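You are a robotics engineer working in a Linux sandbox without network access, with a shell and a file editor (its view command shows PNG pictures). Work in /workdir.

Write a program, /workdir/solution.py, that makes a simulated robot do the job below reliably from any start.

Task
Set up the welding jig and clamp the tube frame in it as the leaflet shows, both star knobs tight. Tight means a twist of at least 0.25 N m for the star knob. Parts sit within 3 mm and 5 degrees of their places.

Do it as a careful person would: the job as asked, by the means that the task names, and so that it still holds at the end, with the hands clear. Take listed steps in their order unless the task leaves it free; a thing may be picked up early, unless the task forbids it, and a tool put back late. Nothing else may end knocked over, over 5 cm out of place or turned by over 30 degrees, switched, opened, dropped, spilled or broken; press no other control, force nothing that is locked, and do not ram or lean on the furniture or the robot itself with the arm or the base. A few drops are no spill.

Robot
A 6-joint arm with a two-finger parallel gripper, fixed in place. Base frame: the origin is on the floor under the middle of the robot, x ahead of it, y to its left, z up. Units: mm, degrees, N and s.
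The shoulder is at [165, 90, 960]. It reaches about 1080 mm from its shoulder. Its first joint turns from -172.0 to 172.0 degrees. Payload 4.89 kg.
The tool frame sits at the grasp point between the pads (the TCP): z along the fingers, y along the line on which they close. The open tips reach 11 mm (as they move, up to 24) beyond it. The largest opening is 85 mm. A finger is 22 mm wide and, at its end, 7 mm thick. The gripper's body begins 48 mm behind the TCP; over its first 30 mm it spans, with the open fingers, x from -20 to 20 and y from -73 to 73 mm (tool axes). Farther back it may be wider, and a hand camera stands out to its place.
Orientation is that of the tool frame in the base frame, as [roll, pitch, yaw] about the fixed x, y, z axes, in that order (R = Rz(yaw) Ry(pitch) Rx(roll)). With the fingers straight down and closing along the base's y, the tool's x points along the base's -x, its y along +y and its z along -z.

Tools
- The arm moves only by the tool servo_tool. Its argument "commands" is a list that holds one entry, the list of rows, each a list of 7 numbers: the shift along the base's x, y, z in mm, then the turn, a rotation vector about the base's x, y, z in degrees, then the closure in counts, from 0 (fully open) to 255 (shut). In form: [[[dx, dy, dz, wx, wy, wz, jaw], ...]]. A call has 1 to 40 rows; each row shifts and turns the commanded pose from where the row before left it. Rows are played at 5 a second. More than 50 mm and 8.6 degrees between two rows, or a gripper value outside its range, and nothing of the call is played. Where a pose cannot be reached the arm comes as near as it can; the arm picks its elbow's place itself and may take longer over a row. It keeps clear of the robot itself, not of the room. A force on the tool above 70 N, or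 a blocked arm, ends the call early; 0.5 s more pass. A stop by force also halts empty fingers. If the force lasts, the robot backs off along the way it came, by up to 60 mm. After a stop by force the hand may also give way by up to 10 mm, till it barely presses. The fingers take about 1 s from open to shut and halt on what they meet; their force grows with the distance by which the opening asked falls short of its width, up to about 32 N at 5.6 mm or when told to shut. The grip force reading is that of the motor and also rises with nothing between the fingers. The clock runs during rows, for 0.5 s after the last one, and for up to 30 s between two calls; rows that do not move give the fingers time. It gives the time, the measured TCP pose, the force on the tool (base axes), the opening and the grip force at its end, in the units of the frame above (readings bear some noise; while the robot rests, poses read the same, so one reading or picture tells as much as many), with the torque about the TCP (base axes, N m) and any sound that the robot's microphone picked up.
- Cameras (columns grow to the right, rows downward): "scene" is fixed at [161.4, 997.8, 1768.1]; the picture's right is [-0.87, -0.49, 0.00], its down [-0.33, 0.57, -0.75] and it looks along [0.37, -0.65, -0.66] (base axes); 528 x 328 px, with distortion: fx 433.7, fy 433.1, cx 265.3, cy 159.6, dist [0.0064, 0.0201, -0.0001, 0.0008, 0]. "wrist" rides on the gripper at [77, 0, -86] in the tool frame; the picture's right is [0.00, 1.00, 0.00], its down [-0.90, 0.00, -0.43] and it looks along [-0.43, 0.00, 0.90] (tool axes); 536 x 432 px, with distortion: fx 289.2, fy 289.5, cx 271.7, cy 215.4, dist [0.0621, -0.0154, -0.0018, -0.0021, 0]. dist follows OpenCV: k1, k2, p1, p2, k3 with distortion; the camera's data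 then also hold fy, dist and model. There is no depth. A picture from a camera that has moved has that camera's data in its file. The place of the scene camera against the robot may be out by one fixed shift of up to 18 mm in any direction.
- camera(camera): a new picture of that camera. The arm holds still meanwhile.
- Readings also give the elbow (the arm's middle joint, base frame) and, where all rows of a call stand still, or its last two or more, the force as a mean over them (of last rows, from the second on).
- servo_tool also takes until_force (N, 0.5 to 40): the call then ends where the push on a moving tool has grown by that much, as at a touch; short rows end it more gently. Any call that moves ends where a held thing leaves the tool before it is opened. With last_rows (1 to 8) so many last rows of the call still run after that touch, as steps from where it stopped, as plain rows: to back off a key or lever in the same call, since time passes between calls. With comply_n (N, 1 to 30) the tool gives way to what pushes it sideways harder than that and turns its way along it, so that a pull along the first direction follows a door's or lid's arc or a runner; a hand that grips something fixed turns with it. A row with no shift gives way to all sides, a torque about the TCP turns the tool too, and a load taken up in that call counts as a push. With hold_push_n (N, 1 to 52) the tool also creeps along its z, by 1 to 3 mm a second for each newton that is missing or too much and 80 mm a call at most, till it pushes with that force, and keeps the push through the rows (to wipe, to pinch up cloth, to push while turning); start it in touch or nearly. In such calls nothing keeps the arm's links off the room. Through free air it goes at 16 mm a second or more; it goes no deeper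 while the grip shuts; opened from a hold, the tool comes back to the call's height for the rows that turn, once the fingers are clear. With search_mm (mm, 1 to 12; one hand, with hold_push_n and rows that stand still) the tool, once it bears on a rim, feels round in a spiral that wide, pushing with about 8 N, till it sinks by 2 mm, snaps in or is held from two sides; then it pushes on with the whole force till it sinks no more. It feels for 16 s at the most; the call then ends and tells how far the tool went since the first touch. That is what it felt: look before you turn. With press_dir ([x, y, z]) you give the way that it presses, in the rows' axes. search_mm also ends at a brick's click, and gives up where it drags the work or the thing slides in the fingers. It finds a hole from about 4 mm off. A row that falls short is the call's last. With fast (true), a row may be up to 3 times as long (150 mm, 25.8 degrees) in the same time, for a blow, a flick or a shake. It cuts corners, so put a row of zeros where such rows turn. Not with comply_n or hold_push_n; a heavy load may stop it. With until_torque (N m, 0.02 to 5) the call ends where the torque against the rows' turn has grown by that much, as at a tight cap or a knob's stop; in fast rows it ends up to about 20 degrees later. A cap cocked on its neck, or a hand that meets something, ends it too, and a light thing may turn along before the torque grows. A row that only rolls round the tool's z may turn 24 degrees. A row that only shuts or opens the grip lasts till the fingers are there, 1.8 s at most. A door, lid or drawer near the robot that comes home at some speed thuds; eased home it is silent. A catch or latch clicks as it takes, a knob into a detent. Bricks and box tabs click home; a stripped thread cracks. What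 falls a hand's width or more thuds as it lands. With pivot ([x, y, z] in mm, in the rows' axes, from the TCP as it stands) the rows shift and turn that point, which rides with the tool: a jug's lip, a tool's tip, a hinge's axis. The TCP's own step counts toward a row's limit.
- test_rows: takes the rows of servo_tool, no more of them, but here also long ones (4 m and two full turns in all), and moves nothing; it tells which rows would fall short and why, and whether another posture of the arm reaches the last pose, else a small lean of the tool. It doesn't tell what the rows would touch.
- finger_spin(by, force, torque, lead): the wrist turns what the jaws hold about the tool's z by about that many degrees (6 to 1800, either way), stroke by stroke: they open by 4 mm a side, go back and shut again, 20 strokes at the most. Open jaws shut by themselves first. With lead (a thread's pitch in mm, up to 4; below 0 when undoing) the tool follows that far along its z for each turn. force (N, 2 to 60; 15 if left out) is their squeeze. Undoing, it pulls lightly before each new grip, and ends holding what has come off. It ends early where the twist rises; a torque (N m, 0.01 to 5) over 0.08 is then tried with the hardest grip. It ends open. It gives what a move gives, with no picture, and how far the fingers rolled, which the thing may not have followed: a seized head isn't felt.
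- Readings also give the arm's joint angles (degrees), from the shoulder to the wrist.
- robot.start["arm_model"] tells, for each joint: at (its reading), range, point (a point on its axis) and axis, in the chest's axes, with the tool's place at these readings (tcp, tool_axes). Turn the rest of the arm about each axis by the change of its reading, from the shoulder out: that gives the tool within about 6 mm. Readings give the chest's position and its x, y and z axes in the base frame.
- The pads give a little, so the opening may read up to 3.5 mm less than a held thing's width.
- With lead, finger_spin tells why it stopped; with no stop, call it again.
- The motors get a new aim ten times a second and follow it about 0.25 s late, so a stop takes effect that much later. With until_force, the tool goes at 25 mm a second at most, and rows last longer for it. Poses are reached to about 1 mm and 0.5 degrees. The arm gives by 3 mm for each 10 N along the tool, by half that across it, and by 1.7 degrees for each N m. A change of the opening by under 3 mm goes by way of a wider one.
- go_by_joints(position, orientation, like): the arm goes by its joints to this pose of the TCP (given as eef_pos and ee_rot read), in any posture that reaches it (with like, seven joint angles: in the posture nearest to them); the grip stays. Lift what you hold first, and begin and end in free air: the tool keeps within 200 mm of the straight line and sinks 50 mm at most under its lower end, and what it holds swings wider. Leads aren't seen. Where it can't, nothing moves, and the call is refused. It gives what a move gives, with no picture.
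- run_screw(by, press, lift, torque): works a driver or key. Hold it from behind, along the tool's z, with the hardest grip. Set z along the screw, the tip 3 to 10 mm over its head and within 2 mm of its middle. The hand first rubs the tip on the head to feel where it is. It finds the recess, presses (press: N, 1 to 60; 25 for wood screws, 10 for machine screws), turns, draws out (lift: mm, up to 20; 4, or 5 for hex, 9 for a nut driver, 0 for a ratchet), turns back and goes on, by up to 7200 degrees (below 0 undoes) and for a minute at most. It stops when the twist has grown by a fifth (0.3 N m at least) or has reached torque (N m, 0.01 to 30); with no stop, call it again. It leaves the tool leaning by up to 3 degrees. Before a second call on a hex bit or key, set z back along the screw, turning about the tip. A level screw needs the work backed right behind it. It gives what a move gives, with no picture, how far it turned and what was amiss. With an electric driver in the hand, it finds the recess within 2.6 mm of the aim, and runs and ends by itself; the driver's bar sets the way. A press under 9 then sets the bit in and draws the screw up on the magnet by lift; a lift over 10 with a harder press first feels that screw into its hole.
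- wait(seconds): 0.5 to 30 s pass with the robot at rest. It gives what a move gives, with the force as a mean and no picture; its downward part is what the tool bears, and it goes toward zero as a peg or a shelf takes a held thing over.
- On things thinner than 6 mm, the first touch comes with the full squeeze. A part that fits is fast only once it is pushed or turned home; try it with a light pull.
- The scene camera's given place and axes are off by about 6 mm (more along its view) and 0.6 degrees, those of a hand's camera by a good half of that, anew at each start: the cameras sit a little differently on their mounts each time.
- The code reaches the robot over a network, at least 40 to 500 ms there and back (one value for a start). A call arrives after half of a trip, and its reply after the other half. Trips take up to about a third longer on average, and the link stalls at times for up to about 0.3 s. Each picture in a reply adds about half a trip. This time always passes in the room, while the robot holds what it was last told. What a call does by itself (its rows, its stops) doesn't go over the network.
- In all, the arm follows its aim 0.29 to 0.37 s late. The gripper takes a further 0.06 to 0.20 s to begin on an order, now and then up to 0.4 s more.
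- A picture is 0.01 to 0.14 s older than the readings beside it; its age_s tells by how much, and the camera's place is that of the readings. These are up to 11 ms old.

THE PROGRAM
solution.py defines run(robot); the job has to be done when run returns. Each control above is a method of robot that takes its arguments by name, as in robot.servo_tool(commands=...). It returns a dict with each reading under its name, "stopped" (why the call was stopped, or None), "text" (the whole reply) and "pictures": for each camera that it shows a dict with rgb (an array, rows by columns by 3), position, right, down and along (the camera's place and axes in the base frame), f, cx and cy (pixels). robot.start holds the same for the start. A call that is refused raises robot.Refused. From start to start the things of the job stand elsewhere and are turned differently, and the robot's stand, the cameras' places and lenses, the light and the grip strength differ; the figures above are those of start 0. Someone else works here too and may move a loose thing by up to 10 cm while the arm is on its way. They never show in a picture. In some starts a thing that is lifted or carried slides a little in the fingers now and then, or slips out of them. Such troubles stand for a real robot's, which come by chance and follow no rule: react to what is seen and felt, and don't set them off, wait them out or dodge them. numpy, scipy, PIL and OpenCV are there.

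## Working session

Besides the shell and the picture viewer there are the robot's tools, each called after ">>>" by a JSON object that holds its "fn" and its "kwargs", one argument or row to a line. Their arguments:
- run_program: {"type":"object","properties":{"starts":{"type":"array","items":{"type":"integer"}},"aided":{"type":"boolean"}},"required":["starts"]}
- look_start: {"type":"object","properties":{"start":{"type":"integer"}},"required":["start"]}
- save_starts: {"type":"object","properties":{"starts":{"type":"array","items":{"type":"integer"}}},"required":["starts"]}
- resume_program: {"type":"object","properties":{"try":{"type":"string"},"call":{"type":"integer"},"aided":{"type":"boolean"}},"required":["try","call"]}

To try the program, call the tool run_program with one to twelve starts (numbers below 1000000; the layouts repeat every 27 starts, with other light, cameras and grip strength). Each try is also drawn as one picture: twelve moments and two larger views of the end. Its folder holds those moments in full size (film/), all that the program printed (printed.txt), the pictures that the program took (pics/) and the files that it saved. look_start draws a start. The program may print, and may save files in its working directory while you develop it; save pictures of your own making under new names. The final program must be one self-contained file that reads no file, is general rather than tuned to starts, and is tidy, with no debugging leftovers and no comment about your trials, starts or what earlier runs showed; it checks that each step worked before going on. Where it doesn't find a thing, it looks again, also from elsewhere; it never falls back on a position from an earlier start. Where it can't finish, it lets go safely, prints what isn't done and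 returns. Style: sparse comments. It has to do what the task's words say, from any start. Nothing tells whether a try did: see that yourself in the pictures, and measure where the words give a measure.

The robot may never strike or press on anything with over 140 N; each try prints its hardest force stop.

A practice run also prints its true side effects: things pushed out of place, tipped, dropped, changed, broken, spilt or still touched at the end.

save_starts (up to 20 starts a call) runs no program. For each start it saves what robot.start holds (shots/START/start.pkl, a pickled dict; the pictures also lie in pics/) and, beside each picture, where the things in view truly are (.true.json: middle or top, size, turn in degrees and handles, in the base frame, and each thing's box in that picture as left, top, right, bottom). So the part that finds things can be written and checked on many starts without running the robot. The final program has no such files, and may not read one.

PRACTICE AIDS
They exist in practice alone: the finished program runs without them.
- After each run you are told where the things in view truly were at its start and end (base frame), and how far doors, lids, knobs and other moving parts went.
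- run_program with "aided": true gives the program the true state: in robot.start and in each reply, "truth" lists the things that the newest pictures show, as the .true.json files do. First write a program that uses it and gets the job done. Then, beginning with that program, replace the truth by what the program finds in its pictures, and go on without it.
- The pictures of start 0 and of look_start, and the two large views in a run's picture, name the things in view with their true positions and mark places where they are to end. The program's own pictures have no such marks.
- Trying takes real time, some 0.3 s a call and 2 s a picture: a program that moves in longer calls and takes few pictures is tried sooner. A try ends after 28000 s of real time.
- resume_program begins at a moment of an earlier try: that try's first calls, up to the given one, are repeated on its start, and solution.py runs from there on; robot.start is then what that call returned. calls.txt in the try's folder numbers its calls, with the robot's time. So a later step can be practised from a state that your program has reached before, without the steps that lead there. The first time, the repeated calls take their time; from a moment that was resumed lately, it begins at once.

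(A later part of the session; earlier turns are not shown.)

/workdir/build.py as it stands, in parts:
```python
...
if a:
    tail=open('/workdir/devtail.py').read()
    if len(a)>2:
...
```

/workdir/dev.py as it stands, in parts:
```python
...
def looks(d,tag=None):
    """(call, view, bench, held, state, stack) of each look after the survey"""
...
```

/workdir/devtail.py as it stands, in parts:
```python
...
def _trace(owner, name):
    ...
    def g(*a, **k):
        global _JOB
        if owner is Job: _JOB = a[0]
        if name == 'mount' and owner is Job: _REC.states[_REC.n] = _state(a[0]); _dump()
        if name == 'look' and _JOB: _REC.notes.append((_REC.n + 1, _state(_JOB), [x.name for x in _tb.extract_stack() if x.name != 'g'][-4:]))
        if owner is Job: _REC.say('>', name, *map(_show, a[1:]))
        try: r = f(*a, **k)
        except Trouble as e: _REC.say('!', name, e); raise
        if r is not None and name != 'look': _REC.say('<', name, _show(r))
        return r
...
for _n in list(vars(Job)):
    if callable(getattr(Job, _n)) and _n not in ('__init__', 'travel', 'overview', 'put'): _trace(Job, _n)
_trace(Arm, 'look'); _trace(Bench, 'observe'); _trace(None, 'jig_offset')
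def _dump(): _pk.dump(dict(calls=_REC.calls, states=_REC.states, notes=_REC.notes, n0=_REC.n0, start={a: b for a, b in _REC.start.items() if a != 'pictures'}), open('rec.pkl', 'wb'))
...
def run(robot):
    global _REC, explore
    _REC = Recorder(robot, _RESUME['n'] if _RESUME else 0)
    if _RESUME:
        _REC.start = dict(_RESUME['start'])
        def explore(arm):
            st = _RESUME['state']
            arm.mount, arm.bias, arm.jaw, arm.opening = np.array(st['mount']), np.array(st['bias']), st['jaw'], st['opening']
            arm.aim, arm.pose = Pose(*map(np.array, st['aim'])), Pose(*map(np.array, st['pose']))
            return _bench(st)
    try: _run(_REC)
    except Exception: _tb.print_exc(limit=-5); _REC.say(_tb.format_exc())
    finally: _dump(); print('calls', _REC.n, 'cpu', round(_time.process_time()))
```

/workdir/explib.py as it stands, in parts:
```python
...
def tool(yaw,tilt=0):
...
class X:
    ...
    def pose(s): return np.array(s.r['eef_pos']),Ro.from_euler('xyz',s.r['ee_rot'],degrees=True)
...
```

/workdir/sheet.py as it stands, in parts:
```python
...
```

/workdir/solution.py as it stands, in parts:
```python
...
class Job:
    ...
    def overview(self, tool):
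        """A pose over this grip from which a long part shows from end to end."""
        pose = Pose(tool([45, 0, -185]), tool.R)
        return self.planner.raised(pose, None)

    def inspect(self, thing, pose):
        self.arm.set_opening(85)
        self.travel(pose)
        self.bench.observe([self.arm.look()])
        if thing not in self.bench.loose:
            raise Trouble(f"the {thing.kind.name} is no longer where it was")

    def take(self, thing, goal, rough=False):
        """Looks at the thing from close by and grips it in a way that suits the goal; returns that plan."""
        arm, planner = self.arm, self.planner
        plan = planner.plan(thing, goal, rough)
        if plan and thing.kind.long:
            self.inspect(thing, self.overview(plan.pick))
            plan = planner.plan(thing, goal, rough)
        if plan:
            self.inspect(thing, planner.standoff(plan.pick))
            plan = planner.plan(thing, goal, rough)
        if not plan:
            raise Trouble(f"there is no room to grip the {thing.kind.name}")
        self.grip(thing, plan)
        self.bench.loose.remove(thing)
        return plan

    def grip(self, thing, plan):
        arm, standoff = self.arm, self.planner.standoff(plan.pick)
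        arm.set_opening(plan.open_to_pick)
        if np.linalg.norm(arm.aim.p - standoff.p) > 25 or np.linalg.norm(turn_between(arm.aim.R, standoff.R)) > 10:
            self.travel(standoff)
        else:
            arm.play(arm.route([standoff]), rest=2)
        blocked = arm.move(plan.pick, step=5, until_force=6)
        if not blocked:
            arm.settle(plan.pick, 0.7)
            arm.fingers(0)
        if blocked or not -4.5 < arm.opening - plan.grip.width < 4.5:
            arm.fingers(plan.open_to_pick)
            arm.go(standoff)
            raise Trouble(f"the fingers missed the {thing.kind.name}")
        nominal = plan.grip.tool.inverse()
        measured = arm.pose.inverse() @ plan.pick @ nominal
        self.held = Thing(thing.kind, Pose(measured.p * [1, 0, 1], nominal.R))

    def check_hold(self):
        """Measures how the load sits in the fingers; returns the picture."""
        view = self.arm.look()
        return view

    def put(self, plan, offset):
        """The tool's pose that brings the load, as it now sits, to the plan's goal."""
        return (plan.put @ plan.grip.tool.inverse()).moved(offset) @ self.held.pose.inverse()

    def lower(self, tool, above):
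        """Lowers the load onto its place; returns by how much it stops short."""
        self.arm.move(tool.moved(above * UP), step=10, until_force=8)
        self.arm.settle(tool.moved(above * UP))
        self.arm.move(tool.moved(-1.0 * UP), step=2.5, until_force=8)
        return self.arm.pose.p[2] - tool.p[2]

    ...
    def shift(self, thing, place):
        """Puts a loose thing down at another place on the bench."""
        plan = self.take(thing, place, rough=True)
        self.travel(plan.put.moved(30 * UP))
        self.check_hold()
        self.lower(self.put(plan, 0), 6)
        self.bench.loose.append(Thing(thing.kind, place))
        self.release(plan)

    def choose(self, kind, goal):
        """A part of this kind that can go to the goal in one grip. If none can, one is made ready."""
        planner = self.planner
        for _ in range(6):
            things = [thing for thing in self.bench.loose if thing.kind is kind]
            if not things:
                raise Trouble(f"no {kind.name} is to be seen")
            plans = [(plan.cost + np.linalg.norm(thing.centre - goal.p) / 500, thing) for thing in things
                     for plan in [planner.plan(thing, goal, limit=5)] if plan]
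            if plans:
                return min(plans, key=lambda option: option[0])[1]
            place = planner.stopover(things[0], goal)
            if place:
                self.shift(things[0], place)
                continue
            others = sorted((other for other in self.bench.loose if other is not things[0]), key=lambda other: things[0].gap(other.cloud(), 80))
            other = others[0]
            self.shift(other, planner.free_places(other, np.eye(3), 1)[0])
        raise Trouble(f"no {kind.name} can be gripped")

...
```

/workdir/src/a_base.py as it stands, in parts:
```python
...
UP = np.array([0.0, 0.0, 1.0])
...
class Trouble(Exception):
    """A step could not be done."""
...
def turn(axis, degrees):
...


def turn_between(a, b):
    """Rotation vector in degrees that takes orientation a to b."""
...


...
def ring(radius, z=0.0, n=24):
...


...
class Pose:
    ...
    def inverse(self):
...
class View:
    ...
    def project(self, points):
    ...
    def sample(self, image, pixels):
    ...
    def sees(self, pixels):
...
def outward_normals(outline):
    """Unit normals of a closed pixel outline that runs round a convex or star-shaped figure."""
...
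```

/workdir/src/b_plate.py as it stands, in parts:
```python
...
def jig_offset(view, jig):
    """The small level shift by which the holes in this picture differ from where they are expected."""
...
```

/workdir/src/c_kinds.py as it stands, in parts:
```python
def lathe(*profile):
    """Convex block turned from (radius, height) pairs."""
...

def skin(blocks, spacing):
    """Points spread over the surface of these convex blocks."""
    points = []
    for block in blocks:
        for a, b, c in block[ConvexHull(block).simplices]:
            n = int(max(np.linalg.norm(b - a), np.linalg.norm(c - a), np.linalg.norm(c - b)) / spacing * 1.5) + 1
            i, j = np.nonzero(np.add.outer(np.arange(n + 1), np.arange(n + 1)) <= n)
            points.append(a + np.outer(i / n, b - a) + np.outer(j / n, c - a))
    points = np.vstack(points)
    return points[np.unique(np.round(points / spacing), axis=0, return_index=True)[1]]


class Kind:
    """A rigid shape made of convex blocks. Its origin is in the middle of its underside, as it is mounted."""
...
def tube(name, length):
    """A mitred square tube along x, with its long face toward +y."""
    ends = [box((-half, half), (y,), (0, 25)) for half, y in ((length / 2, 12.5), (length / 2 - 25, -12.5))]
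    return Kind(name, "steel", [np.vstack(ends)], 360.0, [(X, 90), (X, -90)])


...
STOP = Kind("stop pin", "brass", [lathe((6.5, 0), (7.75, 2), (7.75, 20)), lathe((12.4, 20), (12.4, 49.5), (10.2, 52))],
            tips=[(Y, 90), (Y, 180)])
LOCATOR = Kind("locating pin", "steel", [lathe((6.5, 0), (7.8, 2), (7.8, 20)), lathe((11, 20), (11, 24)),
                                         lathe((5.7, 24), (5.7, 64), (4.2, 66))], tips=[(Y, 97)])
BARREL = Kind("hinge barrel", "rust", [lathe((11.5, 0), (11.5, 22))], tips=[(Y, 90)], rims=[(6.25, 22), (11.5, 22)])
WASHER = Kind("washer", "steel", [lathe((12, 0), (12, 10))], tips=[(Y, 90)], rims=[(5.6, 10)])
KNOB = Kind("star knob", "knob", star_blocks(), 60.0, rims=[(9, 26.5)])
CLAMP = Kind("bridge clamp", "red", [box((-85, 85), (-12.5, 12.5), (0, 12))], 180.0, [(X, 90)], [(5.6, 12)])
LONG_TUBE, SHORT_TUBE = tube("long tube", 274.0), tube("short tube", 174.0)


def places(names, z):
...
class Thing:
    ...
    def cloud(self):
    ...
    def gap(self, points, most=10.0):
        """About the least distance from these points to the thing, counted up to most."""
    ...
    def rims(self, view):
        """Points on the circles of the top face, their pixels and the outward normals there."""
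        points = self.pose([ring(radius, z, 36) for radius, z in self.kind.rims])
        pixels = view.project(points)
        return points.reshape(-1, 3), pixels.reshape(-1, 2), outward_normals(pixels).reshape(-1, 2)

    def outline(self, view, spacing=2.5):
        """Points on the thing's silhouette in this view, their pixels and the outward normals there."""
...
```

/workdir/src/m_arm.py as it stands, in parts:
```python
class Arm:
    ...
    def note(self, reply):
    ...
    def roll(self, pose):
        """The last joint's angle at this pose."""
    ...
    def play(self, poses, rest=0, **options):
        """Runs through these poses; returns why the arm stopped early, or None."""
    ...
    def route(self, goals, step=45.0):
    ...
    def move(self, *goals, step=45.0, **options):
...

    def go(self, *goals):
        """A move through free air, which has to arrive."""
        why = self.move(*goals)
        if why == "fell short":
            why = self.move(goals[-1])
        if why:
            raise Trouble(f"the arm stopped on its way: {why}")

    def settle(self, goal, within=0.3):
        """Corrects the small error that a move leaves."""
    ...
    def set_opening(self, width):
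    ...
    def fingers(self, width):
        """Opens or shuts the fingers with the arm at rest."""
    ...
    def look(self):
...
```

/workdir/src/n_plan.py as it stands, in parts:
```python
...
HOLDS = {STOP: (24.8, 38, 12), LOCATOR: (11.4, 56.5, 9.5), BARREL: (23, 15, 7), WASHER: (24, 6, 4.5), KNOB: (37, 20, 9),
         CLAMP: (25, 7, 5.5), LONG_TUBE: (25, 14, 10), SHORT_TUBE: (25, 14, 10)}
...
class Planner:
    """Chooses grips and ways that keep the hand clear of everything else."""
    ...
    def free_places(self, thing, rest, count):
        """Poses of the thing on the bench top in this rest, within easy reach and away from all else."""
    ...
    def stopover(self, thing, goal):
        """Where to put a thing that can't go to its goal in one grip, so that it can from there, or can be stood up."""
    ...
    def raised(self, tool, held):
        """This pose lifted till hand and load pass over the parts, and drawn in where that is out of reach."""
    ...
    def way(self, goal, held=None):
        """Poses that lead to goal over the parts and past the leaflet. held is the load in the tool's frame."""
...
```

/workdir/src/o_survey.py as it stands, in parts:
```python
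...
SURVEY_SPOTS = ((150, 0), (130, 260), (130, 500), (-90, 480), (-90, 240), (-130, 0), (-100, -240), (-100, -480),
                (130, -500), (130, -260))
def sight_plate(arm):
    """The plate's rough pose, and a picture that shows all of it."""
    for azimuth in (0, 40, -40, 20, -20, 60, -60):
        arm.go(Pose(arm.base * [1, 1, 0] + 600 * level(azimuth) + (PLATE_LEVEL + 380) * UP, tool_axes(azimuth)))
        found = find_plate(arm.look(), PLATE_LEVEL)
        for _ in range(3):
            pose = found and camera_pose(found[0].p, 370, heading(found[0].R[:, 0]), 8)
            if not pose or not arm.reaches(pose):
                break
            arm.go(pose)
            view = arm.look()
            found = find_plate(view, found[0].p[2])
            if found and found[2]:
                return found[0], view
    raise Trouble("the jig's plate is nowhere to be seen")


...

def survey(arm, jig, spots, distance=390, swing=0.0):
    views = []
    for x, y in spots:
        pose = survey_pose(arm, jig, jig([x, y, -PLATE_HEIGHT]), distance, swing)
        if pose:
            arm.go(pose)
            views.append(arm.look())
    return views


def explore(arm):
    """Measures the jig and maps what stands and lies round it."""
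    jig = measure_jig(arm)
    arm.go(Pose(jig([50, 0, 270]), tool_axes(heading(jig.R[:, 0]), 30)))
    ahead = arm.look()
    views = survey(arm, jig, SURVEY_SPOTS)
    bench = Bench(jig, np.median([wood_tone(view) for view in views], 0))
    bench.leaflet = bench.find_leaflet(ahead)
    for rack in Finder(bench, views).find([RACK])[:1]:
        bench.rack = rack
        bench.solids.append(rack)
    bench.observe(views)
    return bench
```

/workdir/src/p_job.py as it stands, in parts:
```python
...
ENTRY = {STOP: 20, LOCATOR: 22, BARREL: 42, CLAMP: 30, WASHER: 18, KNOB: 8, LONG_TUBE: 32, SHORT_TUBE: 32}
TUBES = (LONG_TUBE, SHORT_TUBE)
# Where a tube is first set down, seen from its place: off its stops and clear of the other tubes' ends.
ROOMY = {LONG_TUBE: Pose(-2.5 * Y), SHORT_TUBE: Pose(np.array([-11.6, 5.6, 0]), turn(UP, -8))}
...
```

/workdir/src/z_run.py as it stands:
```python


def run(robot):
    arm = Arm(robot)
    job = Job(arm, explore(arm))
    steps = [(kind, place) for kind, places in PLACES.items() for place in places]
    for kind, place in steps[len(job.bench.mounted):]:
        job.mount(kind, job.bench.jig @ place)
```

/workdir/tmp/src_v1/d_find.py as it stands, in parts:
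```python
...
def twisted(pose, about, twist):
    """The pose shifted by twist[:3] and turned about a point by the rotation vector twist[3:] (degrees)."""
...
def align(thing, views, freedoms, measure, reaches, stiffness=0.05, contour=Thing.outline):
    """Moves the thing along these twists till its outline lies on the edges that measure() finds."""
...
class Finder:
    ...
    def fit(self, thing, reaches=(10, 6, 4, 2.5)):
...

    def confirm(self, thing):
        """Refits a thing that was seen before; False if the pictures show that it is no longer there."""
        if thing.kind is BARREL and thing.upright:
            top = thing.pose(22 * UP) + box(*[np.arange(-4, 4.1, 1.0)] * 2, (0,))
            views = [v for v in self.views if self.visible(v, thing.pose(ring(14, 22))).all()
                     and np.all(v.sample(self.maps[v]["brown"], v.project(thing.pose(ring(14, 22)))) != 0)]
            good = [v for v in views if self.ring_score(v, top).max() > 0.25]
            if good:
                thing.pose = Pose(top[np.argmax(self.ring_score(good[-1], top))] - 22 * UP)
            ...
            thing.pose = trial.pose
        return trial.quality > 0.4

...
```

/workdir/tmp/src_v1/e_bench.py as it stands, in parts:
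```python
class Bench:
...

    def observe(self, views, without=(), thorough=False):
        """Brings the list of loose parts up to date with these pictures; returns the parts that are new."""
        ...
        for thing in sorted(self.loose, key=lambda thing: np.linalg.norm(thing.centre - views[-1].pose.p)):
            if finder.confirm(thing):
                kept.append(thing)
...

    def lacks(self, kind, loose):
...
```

```bash
cd /workdir && python - <<'E'
s=open('src/c_kinds.py').read()
s=s.replace('''def skin(blocks, spacing):''','''def border(corners, z, spacing=3.0):
    """Points along the closed polygon with these corners."""
    corners = np.c_[corners, np.full(len(corners), z)]
    return np.vstack([np.linspace(a, b, int(np.linalg.norm(b - a) / spacing) + 2)[1:-1]
                      for a, b in zip(corners, np.roll(corners, -1, 0))])


def skin(blocks, spacing):''')
s=s.replace('''    return Kind(name, "steel", [np.vstack(ends)], 360.0, [(X, 90), (X, -90)])''',
'''    top = border([(length / 2, 12.5), (-length / 2, 12.5), (25 - length / 2, -12.5), (length / 2 - 25, -12.5)], 25)
    return Kind(name, "steel", [np.vstack(ends)], 360.0, [(X, 90), (X, -90)], [top])''')
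s=s.replace("tips=[(Y, 90), (Y, 180)])","tips=[(Y, 90), (Y, 180)], rims=[ring(10.2, 52, 36)])")
s=s.replace("lathe((5.7, 24), (5.7, 64), (4.2, 66))], tips=[(Y, 97)])","lathe((5.7, 24), (5.7, 64), (4.2, 66))],\n               tips=[(Y, 97)], rims=[ring(4.2, 66), ring(11, 24, 36)])")
s=s.replace("tips=[(Y, 90)], rims=[(6.25, 22), (11.5, 22)])","tips=[(Y, 90)],\n              rims=[ring(6.25, 22, 36), ring(11.5, 22, 36)])")
s=s.replace("rims=[(5.6, 10)])","rims=[ring(5.6, 10, 36), ring(12, 10, 36)])")
s=s.replace("rims=[(9, 26.5)])","rims=[ring(9, 26.5, 48)])")
s=s.replace("180.0, [(X, 90)], [(5.6, 12)])","180.0, [(X, 90)],\n             [ring(5.6, 12, 48), border([(85, 12.5), (-85, 12.5), (-85, -12.5), (85, -12.5)], 12)])")
s=s.replace('''        """Points on the circles of the top face, their pixels and the outward normals there."""
        points = self.pose([ring(radius, z, 36) for radius, z in self.kind.rims])
        pixels = view.project(points)
        return points.reshape(-1, 3), pixels.reshape(-1, 2), outward_normals(pixels).reshape(-1, 2)
''','''        """Points on the edges of the top face, their pixels and the outward normals there."""
        points = [self.pose(rim) for rim in self.kind.rims]
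        pixels = [view.project(rim) for rim in points]
        return np.vstack(points), np.vstack(pixels), np.vstack([outward_normals(rim) for rim in pixels])

    def contours(self, view):
        """The silhouette, and the top face's edges if that faces the camera."""
        if (view.pose.p - self.centre) @ self.pose.R[:, 2] < 25:
            return self.outline(view)
        return tuple(np.vstack(pair) for pair in zip(self.outline(view), self.rims(view)))
''')
open('src/c_kinds.py','w').write(s)
E
cat > src/f_match.py <<'E'


def edge_scores(view, thing, twists, contour):
    """For each twist of the thing, how much of its contour then lies on edges of the picture (0 to 1)."""
    smooth = cv2.GaussianBlur(view.rgb, (0, 0), 1.0)
    scale = 8 * (0.05 * cv2.blur(view.rgb.mean(2), (7, 7))[..., None] + 1.5)
    slopes = [cv2.Sobel(smooth, cv2.CV_32F, *order) / scale for order in ((1, 0), (0, 1))]
    points, _, normals = contour(thing, view)
    spins = Rotation.from_rotvec(twists[:, 3:], degrees=True).as_matrix()
    pixels = view.project((points - thing.centre) @ spins.transpose(0, 2, 1) + (thing.centre + twists[:, None, :3]))
    across = sum(view.sample(slope, pixels) * normals[:, i, None] for i, slope in enumerate(slopes))
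    seen = view.sees(pixels)
    return np.sum(np.tanh(np.linalg.norm(across, axis=2)) * seen, 1) / (seen.sum(1) + 10)


def match(thing, view, freedoms, ranges, contour, bonus=0.0):
    """Moves the thing to the best fit among these amounts of each freedom; returns the score of that fit.

    It stays near where it is unless another pose scores better by the bonus.
    """
    amounts = np.array([np.zeros(len(ranges))] + list(itertools.product(*ranges)))
    scores = edge_scores(view, thing, amounts @ freedoms, contour)
    fits = []
    for i in np.r_[0, np.argsort(-scores)[:5]]:
        trial = Thing(thing.kind, twisted(thing.pose, thing.centre, amounts[i] @ freedoms))
        align(trial, [view], freedoms, sharp_edges, (2.5, 2.0), 0.5, contour)
        trial.quality = edge_scores(view, trial, np.zeros((1, 6)), contour)[0]
        fits.append((trial.quality + bonus * (i == 0), trial))
    best = max(fits, key=lambda fit: fit[0])[1]
    thing.pose, thing.quality = best.pose, best.quality
    return best.quality


def seat_in_fingers(held, view):
    """The load's pose in the tool's frame, as this picture shows it. It can slide and swing between the pads."""
    x, y, z = view.tool.R.T
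    freedoms = np.array([np.r_[x, 0, 0, 0], np.r_[z, 0, 0, 0], np.r_[0, 0, 0, y]])
    ranges = np.arange(-10, 10.1, 1.0), np.arange(-3, 20, 1.5), np.arange(-24, 25, 4.0)
    unmoved, moved = (Thing(held.kind, view.tool @ held.pose) for _ in range(2))
    if held.kind in TUBES:
        score = edge_scores(view, unmoved, np.zeros((1, 6)), Thing.contours)[0]
        freedoms, ranges = freedoms[1:], ranges[1:]
    else:
        score = match(unmoved, view, freedoms[:1], [np.arange(-1.5, 1.6, 0.5)], Thing.contours)
    slid = match(moved, view, freedoms, ranges, Thing.contours) > score + 0.07
    return view.tool.inverse() @ (moved if slid else unmoved).pose, (score, moved.quality, view.tool.inverse() @ moved.pose)
E
python - <<'E'
s=open('/workdir/src/c_kinds.py').read()
s=s.replace('''tube("short tube", 174.0)
''','''tube("short tube", 174.0)
TUBES = (LONG_TUBE, SHORT_TUBE)
''')
open('/workdir/src/c_kinds.py','w').write(s)
s=open('/workdir/src/p_job.py').read()
s=s.replace("TUBES = (LONG_TUBE, SHORT_TUBE)\n","")
open('/workdir/src/p_job.py','w').write(s)
E
cat > t12.py <<'E'
from dev import *
import sys
rng=np.random.default_rng(0)
def err(a,b,k): 
    d=a(k.middle)-b(k.middle); return f'x{d[0]:5.1f} z{d[2]:5.1f} t{turn_between(b.R,a.R)[1]:5.1f}'
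for d in sys.argv[1:]:
  for n,v,B,held,st,stack in looks(d,'check_hold'):
    t=time.time(); p,(s0,s1,m)=seat_in_fingers(held,v); k=held.kind
    out=f'{n} {k.name[:10]:10} {err(p,held.pose,k)} s {s0:.2f} {s1:.2f} free {err(m,held.pose,k)} |'
    for i in range(2):
        h=Thing(k,twisted(held.pose,held.centre,-np.array([rng.uniform(-4,4),0,rng.uniform(0,8),0,rng.uniform(-8,8),0])))
        q,(a,b,m)=seat_in_fingers(h,v); out+=f' {err(q,p,k)} {a:.2f} {b:.2f} |'
    print(out,round((time.time()-t)/3,1))
E
timeout 500 python -u t12.py 011_start1
```

```text
53 stop pin   x -0.2 z -0.0 t  0.0 s 0.85 0.86 free x -0.5 z  0.6 t  0.9 | x -0.3 z  0.5 t  0.8 0.42 0.86 | x -0.4 z  0.6 t  1.0 0.79 0.86 | 2.1
74 stop pin   x -0.6 z -0.0 t  0.0 s 0.84 0.85 free x -0.7 z  0.4 t  0.9 | x  0.1 z  0.1 t  0.7 0.42 0.85 | x -0.2 z  0.4 t  0.9 0.29 0.85 | 1.6
95 stop pin   x  0.1 z  0.0 t  0.0 s 0.82 0.84 free x -1.2 z  1.6 t  1.2 | x -1.2 z  1.5 t  1.2 0.69 0.84 | x -0.7 z  0.9 t  0.9 0.51 0.84 | 1.3
117 stop pin   x  0.1 z  0.0 t  0.0 s 0.85 0.86 free x -0.3 z  0.6 t  1.0 | x -1.4 z  1.9 t  1.8 0.49 0.86 | x -0.5 z  0.7 t  1.1 0.68 0.86 | 1.2
136 stop pin   x -0.4 z  0.0 t  0.0 s 0.85 0.86 free x -1.5 z  1.6 t  1.4 | x -1.0 z  1.3 t  1.0 0.73 0.86 | x -1.3 z  1.7 t  1.3 0.30 0.86 | 1.5
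157 stop pin   x -0.4 z  0.0 t  0.0 s 0.79 0.81 free x -1.8 z  1.8 t  1.6 | x -1.3 z  1.7 t  1.4 0.59 0.81 | x -1.4 z  1.9 t  1.6 0.59 0.81 | 1.6
180 long tube  x  0.0 z  0.0 t  0.0 s 0.81 0.86 free x  0.0 z  8.3 t -1.9 | x  0.1 z  3.2 t  1.2 0.76 0.86 | x  1.1 z  7.1 t -1.5 0.53 0.86 | 0.5
219 long tube  x  0.0 z  9.2 t  4.0 s 0.80 0.93 free x  0.0 z  9.2 t  4.0 | x -0.8 z  3.9 t -3.2 0.60 0.93 | x -3.1 z  3.6 t -3.3 0.81 0.93 | 0.5
252 short tube x -0.0 z  0.0 t -0.0 s 0.80 0.84 free x -0.0 z  1.5 t -4.2 | x  3.3 z  4.0 t -1.6 0.55 0.82 | x  2.1 z  4.4 t -1.9 0.46 0.79 | 0.5
285 short tube x -0.0 z  0.0 t -0.0 s 0.87 0.90 free x  0.0 z  1.0 t -1.9 | x  1.3 z  2.3 t -0.2 0.71 0.83 | x -2.4 z -0.4 t -3.3 0.63 0.90 | 0.5
316 locating p x  0.0 z -0.0 t  0.0 s 0.78 0.80 free x -1.6 z  2.8 t  1.0 | x -0.7 z -1.6 t  6.5 0.73 0.78 | x -1.9 z  3.3 t  1.3 0.71 0.80 | 2.0
334 locating p x -0.0 z -0.0 t  0.0 s 0.85 0.85 free x -1.3 z  1.9 t  0.8 | x -2.2 z  3.2 t  1.5 0.65 0.85 | x -1.9 z  2.8 t  1.3 0.68 0.85 | 1.3
350 hinge barr x -0.1 z  0.0 t  0.0 s 0.85 0.85 free x -1.4 z  1.8 t  0.3 | x -1.3 z  1.8 t  0.3 0.45 0.85 | x -1.2 z  1.7 t  0.2 0.66 0.85 | 1.0
367 hinge barr x -0.1 z  0.0 t  0.0 s 0.88 0.88 free x -2.0 z  2.1 t  1.1 | x -1.7 z  1.9 t  1.0 0.33 0.88 | x -2.2 z  2.5 t  1.1 0.71 0.88 | 0.8
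389 bridge cla x -0.3 z  0.0 t  0.0 s 0.95 0.95 free x -0.3 z  0.0 t -0.8 | x -0.0 z  0.1 t -0.7 0.74 0.95 | x -0.0 z -0.9 t -3.7 0.94 0.95 | 1.2
414 bridge cla x  0.4 z  0.0 t -0.0 s 0.95 0.95 free x  0.2 z  0.1 t -0.3 | x -0.2 z  0.1 t -0.4 0.51 0.95 | x -0.1 z  0.1 t -0.3 0.61 0.95 | 1.2
433 washer     x  1.0 z  0.0 t  0.0 s 0.87 0.87 free x -0.4 z  1.9 t -1.4 | x -1.1 z  1.5 t -4.2 0.71 0.88 | x -1.0 z  1.5 t -2.9 0.62 0.88 | 1.0
453 washer     x -0.0 z  0.0 t  0.0 s 0.87 0.88 free x -1.0 z  1.3 t -1.4 | x -1.2 z  1.5 t -1.6 0.68 0.88 | x -1.4 z  1.8 t -3.0 0.75 0.88 | 1.1
469 star knob  x -0.4 z  0.0 t  0.0 s 0.92 0.92 free x -0.5 z -0.1 t -1.0 | x -0.5 z  0.2 t -2.5 0.78 0.92 | x -0.0 z -0.2 t -1.0 0.76 0.92 | 1.1
493 star knob  x  1.0 z  0.0 t  0.0 s 0.91 0.91 free x  1.2 z -0.5 t -0.9 | x -0.8 z  0.6 t -1.8 0.44 0.91 | x  0.3 z -0.6 t -1.0 0.71 0.91 | 1.2
```

```bash
cd /workdir && cat > src/p_job.py <<'E'


# How far above its place each kind first meets what takes it.
ENTRY = {STOP: 20, LOCATOR: 22, BARREL: 42, CLAMP: 30, WASHER: 18, KNOB: 8, LONG_TUBE: 32, SHORT_TUBE: 32}
# Where a tube is first set down, seen from its place: off its stops and clear of the other tubes' ends.
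ROOMY = {LONG_TUBE: Pose(-2.5 * Y), SHORT_TUBE: Pose(np.array([-11.6, 5.6, 0]), turn(UP, -8))}
TWIST = 0.45
FAR_SPOTS = ((330, -330), (330, -580), (100, -640), (-120, -620), (-130, -120), (-130, 120), (-120, 620), (100, 620),
             (330, 560), (330, 320), (220, 120), (220, -120))


class Job:
    def __init__(self, arm, bench):
        self.arm, self.bench = arm, bench
        self.planner = Planner(arm, bench)
        self.held = None
        self.last_seen = {}

    def travel(self, goal):
        self.arm.go(*self.planner.way(goal, self.held), step=30 if self.held else 45)

    def overview(self, tool):
        """A pose over this grip from which a long part shows from end to end."""
        pose = Pose(tool([45, 0, -185]), tool.R)
        return self.planner.raised(pose, None)

    def search(self, kind):
        """Looks for a missing part: first round where it was last, then all over the bench."""
        bench = self.bench
        spot = bench.jig.inverse()(self.last_seen.get(kind, bench.jig.p))[:2]
        around = np.clip(spot + ring(130, 0, 4)[:, :2], (-130, -600), (330, 600))
        self.arm.set_opening(85)
        for spots, distance, swing in (([spot], 330, 0), (around, 300, 0), (SURVEY_SPOTS, 390, 0), (FAR_SPOTS, 330, 0),
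                                       (SURVEY_SPOTS, 330, 50)):
            views = survey(self.arm, bench.jig, spots, distance, swing, self.travel)
            for thorough in (False, True):
                if views and bench.lacks(kind, bench.loose):
                    bench.observe(views, thorough=thorough)
            if not bench.lacks(kind, bench.loose):
                return

    def inspect(self, thing, pose):
        self.arm.set_opening(85)
        self.travel(pose)
        self.last_seen[thing.kind] = thing.centre
        self.bench.observe([self.arm.look()], focus=thing)
        if thing not in self.bench.loose:
            raise Trouble(f"the {thing.kind.name} is no longer where it was")

    def take(self, thing, goal, rough=False):
        """Looks at the thing from close by and grips it in a way that suits the goal; returns that plan."""
        planner = self.planner
        plan = planner.plan(thing, goal, rough)
        if plan and thing.kind.long:
            self.inspect(thing, self.overview(plan.pick))
            plan = planner.plan(thing, goal, rough)
        if plan:
            self.inspect(thing, planner.standoff(plan.pick))
            plan = planner.plan(thing, goal, rough)
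        if not plan:
            raise Trouble(f"there is no room to grip the {thing.kind.name}")
        self.grip(thing, plan)
        self.bench.loose.remove(thing)
        return plan

    def grip(self, thing, plan):
        arm, standoff = self.arm, self.planner.standoff(plan.pick)
        arm.set_opening(plan.open_to_pick)
        if np.linalg.norm(arm.aim.p - standoff.p) > 25 or np.linalg.norm(turn_between(arm.aim.R, standoff.R)) > 10:
            self.travel(standoff)
        else:
            arm.play(arm.route([standoff]), rest=2)
        blocked = arm.move(plan.pick, step=5, until_force=6)
        if not blocked:
            arm.settle(plan.pick, 0.8)
            arm.fingers(0)
        if blocked or not -4.5 < arm.opening - plan.grip.width < 4.5:
            self.withdraw(plan.open_to_pick)
            raise Trouble(f"the fingers missed the {thing.kind.name}")
        nominal = plan.grip.tool.inverse()
        measured = arm.pose.inverse() @ plan.pick @ nominal
        self.held = Thing(thing.kind, Pose(measured.p * [1, 0, 1], nominal.R))

    def withdraw(self, opening):
        arm = self.arm
        arm.fingers(opening)
        self.held = None
        arm.go(self.planner.standoff(arm.aim, 30), step=10)
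        arm.go(self.planner.standoff(arm.aim, 45), step=25)

    def holding(self):
        return self.held is not None and self.arm.opening > HOLDS[self.held.kind][0] - 5

    def check_hold(self):
        """Measures how the load sits in the fingers; returns the picture."""
        if not self.holding():
            raise Trouble(f"the {self.held.kind.name} has left the fingers")
        view = self.arm.look()
        if self.held.kind not in TUBES:
            self.held.pose = seat_in_fingers(self.held, view)[0]
        return view

    def put(self, plan, offset):
        """The tool's pose that brings the load, as it now sits, to the plan's goal."""
        return (plan.put @ plan.grip.tool.inverse()).moved(offset) @ self.held.pose.inverse()

    def lower(self, tool, above):
        """Lowers the load onto its place; returns by how much it stops short."""
        if not self.arm.move(tool.moved(above * UP), step=10, until_force=8):
            self.arm.settle(tool.moved(above * UP), 0.4)
            self.arm.move(tool.moved(-1.0 * UP), step=2.5, until_force=8)
        if not self.holding():
            raise Trouble(f"the {self.held.kind.name} has left the fingers")
        return self.arm.pose.p[2] - tool.p[2]

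    def set_down(self, plan, place):
        kind = self.held.kind
        self.travel(plan.put.moved(30 * UP))
        self.check_hold()
        self.lower(self.put(plan, 0), 6)
        self.withdraw(plan.open_to_leave)
        self.bench.loose.append(Thing(kind, place))

    def shift(self, thing, place):
        """Puts a loose thing down at another place on the bench."""
        self.set_down(self.take(thing, place, rough=True), place)

    def choose(self, kind, goal):
        """A part of this kind that can go to the goal in one grip. If none can, one is made ready."""
        planner, bench = self.planner, self.bench
        for _ in range(6):
            things = sorted((thing for thing in bench.loose if thing.kind is kind),
                            key=lambda thing: (not thing.upright, np.linalg.norm(thing.centre - self.arm.base)))
            if not things:
                raise Trouble(f"no {kind.name} is to be seen")
            plans = [(plan.cost + np.linalg.norm(thing.centre - goal.p) / 500, thing) for thing in things
                     for plan in [planner.plan(thing, goal, limit=5)] if plan]
            if plans:
                return min(plans, key=lambda option: option[0])[1]
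            place = planner.stopover(things[0], goal)
            if place:
                self.shift(things[0], place)
                continue
            others = sorted((other for other in bench.loose if other is not things[0]), key=lambda other: things[0].gap(other.cloud(), 80))
            other = others[0]
            self.shift(other, planner.free_places(other, np.eye(3), 1)[0])
        raise Trouble(f"no {kind.name} can be gripped")

    def mount(self, kind, goal):
        arm = self.arm
        first = goal @ ROOMY[kind] if kind in TUBES else goal
        thing = self.choose(kind, first)
        plan = self.take(thing, first)
        self.travel(plan.put.moved((ENTRY[kind] + 20) * UP))
        view = self.check_hold()
        tool = self.put(plan, jig_offset(view, self.bench.jig))
        short = self.lower(tool, ENTRY[kind] + 2)
        if kind is KNOB:
            self.tighten()
        elif short > 2 and kind not in TUBES:
            arm.play([arm.aim] * 3, hold_push_n=10, search_mm=4, press_dir=[0, 0, -1])
            arm.aim = arm.pose
            arm.move(Pose(np.r_[arm.pose.p[:2], tool.p[2] - 1], tool.R), step=2.5, until_force=8)
        self.withdraw(plan.open_to_leave)
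        thing = Thing(kind, first)
        self.bench.mounted.append(thing)
        self.measure(thing, plan.put)
        if kind in TUBES:
            self.nudge(thing, goal)

    def measure(self, thing, tool):
        self.arm.set_opening(85)
        self.arm.go(self.overview(tool) if thing.kind.long else self.arm.aim.moved(5 * UP))
        view = self.arm.look()
        if thing.kind.long:
            offset = jig_offset(view, self.bench.jig)
            x, y = thing.pose.R.T[:2]
            freedoms = np.array([np.r_[x, 0, 0, 0], np.r_[y, 0, 0, 0], np.r_[0, 0, 0, UP]])
            thing.pose = thing.pose.moved(offset)
            match(thing, view, freedoms, (np.arange(-20, 21, 2.0), np.arange(-4, 4.1, 1.0), np.arange(-3, 3.1, 1.0)), Thing.rims, 0.02)
            thing.pose = thing.pose.moved(-offset)
        return thing, thing.quality

    def nudge(self, thing, goal):
        arm = self.arm
        plan = self.planner.plan(thing, goal @ Pose(0.3 * Y))
        self.grip(thing, plan)
        tool = self.put(plan, 0)
        arm.move(tool, step=2, until_force=10)
        arm.settle(tool, 0.5)
        self.withdraw(plan.open_to_leave)
        thing.pose = goal
        self.measure(thing, plan.put)

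    def tighten(self):
        arm = self.arm
        for _ in range(3):
            arm.note(arm.robot.finger_spin(by=1800, force=15, torque=TWIST, lead=1.5))
            arm.aim = arm.pose
            if arm.reply["stopped"]:
                break

    def recover(self, kind):
        """Frees the hand after a mishap and finds what has gone missing."""
        arm = self.arm
        if self.holding():
            raise Trouble("still holding")
        if self.held:
            kind = self.held.kind
            self.last_seen[kind], self.held = arm.pose.p, None
            arm.note(arm.robot.wait(seconds=2.0))
        if self.bench.lacks(kind, self.bench.loose):
            self.search(kind)

    def step(self, kind, goal):
        for attempt in range(5):
            try:
                return self.mount(kind, goal)
            except Trouble as trouble:
                if attempt == 4 or "to be seen" in str(trouble) and attempt:
                    raise
                self.recover(kind)
E
python - <<'E'
s=open('src/z_run.py').read().replace("job.mount(","job.step(")
open('src/z_run.py','w').write(s)
s=open('src/m_arm.py').read()
s=s.replace("def go(self, *goals):","def go(self, *goals, step=45.0):").replace("why = self.move(*goals)\n","why = self.move(*goals, step=step)\n").replace("why = self.move(goals[-1])\n","why = self.move(goals[-1], step=step)\n")
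open('src/m_arm.py','w').write(s)
s=open('src/o_survey.py').read()
s=s.replace("def survey(arm, jig, spots, distance=390, swing=0.0):","def survey(arm, jig, spots, distance, swing, go):").replace("            arm.go(pose)\n            views.append","            go(pose)\n            views.append").replace("survey(arm, jig, SURVEY_SPOTS)","survey(arm, jig, SURVEY_SPOTS, 390, 0, arm.go)")
open('src/o_survey.py','w').write(s)
s=open('src/e_bench.py').read()
s=s.replace("def observe(self, views, without=(), thorough=False):","def observe(self, views, without=(), thorough=False, focus=None):").replace("if finder.confirm(thing):","if finder.confirm(thing, 0.6 if thing is focus else 0.4):")
open('src/e_bench.py','w').write(s)
s=open('src/d_find.py').read()
s=s.replace("def confirm(self, thing):","def confirm(self, thing, least):").replace("return trial.quality > 0.4","return trial.quality > least")
open('src/d_find.py','w').write(s)
s=open('devtail.py').read()
s=s.replace("'overview', 'put')","'overview', 'put', 'holding', 'step')").replace("_trace(None, 'jig_offset')","_trace(None, 'jig_offset'); _trace(None, 'seat_in_fingers')").replace("name == 'mount' and","name in ('mount', 'recover') and").replace("_tb.print_exc(limit=-5);","print(_tb.format_exc()[-300:]);")
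open('devtail.py','w').write(s)
E
python build.py dev && python -c "import solution"
```

```text
(no output)
```

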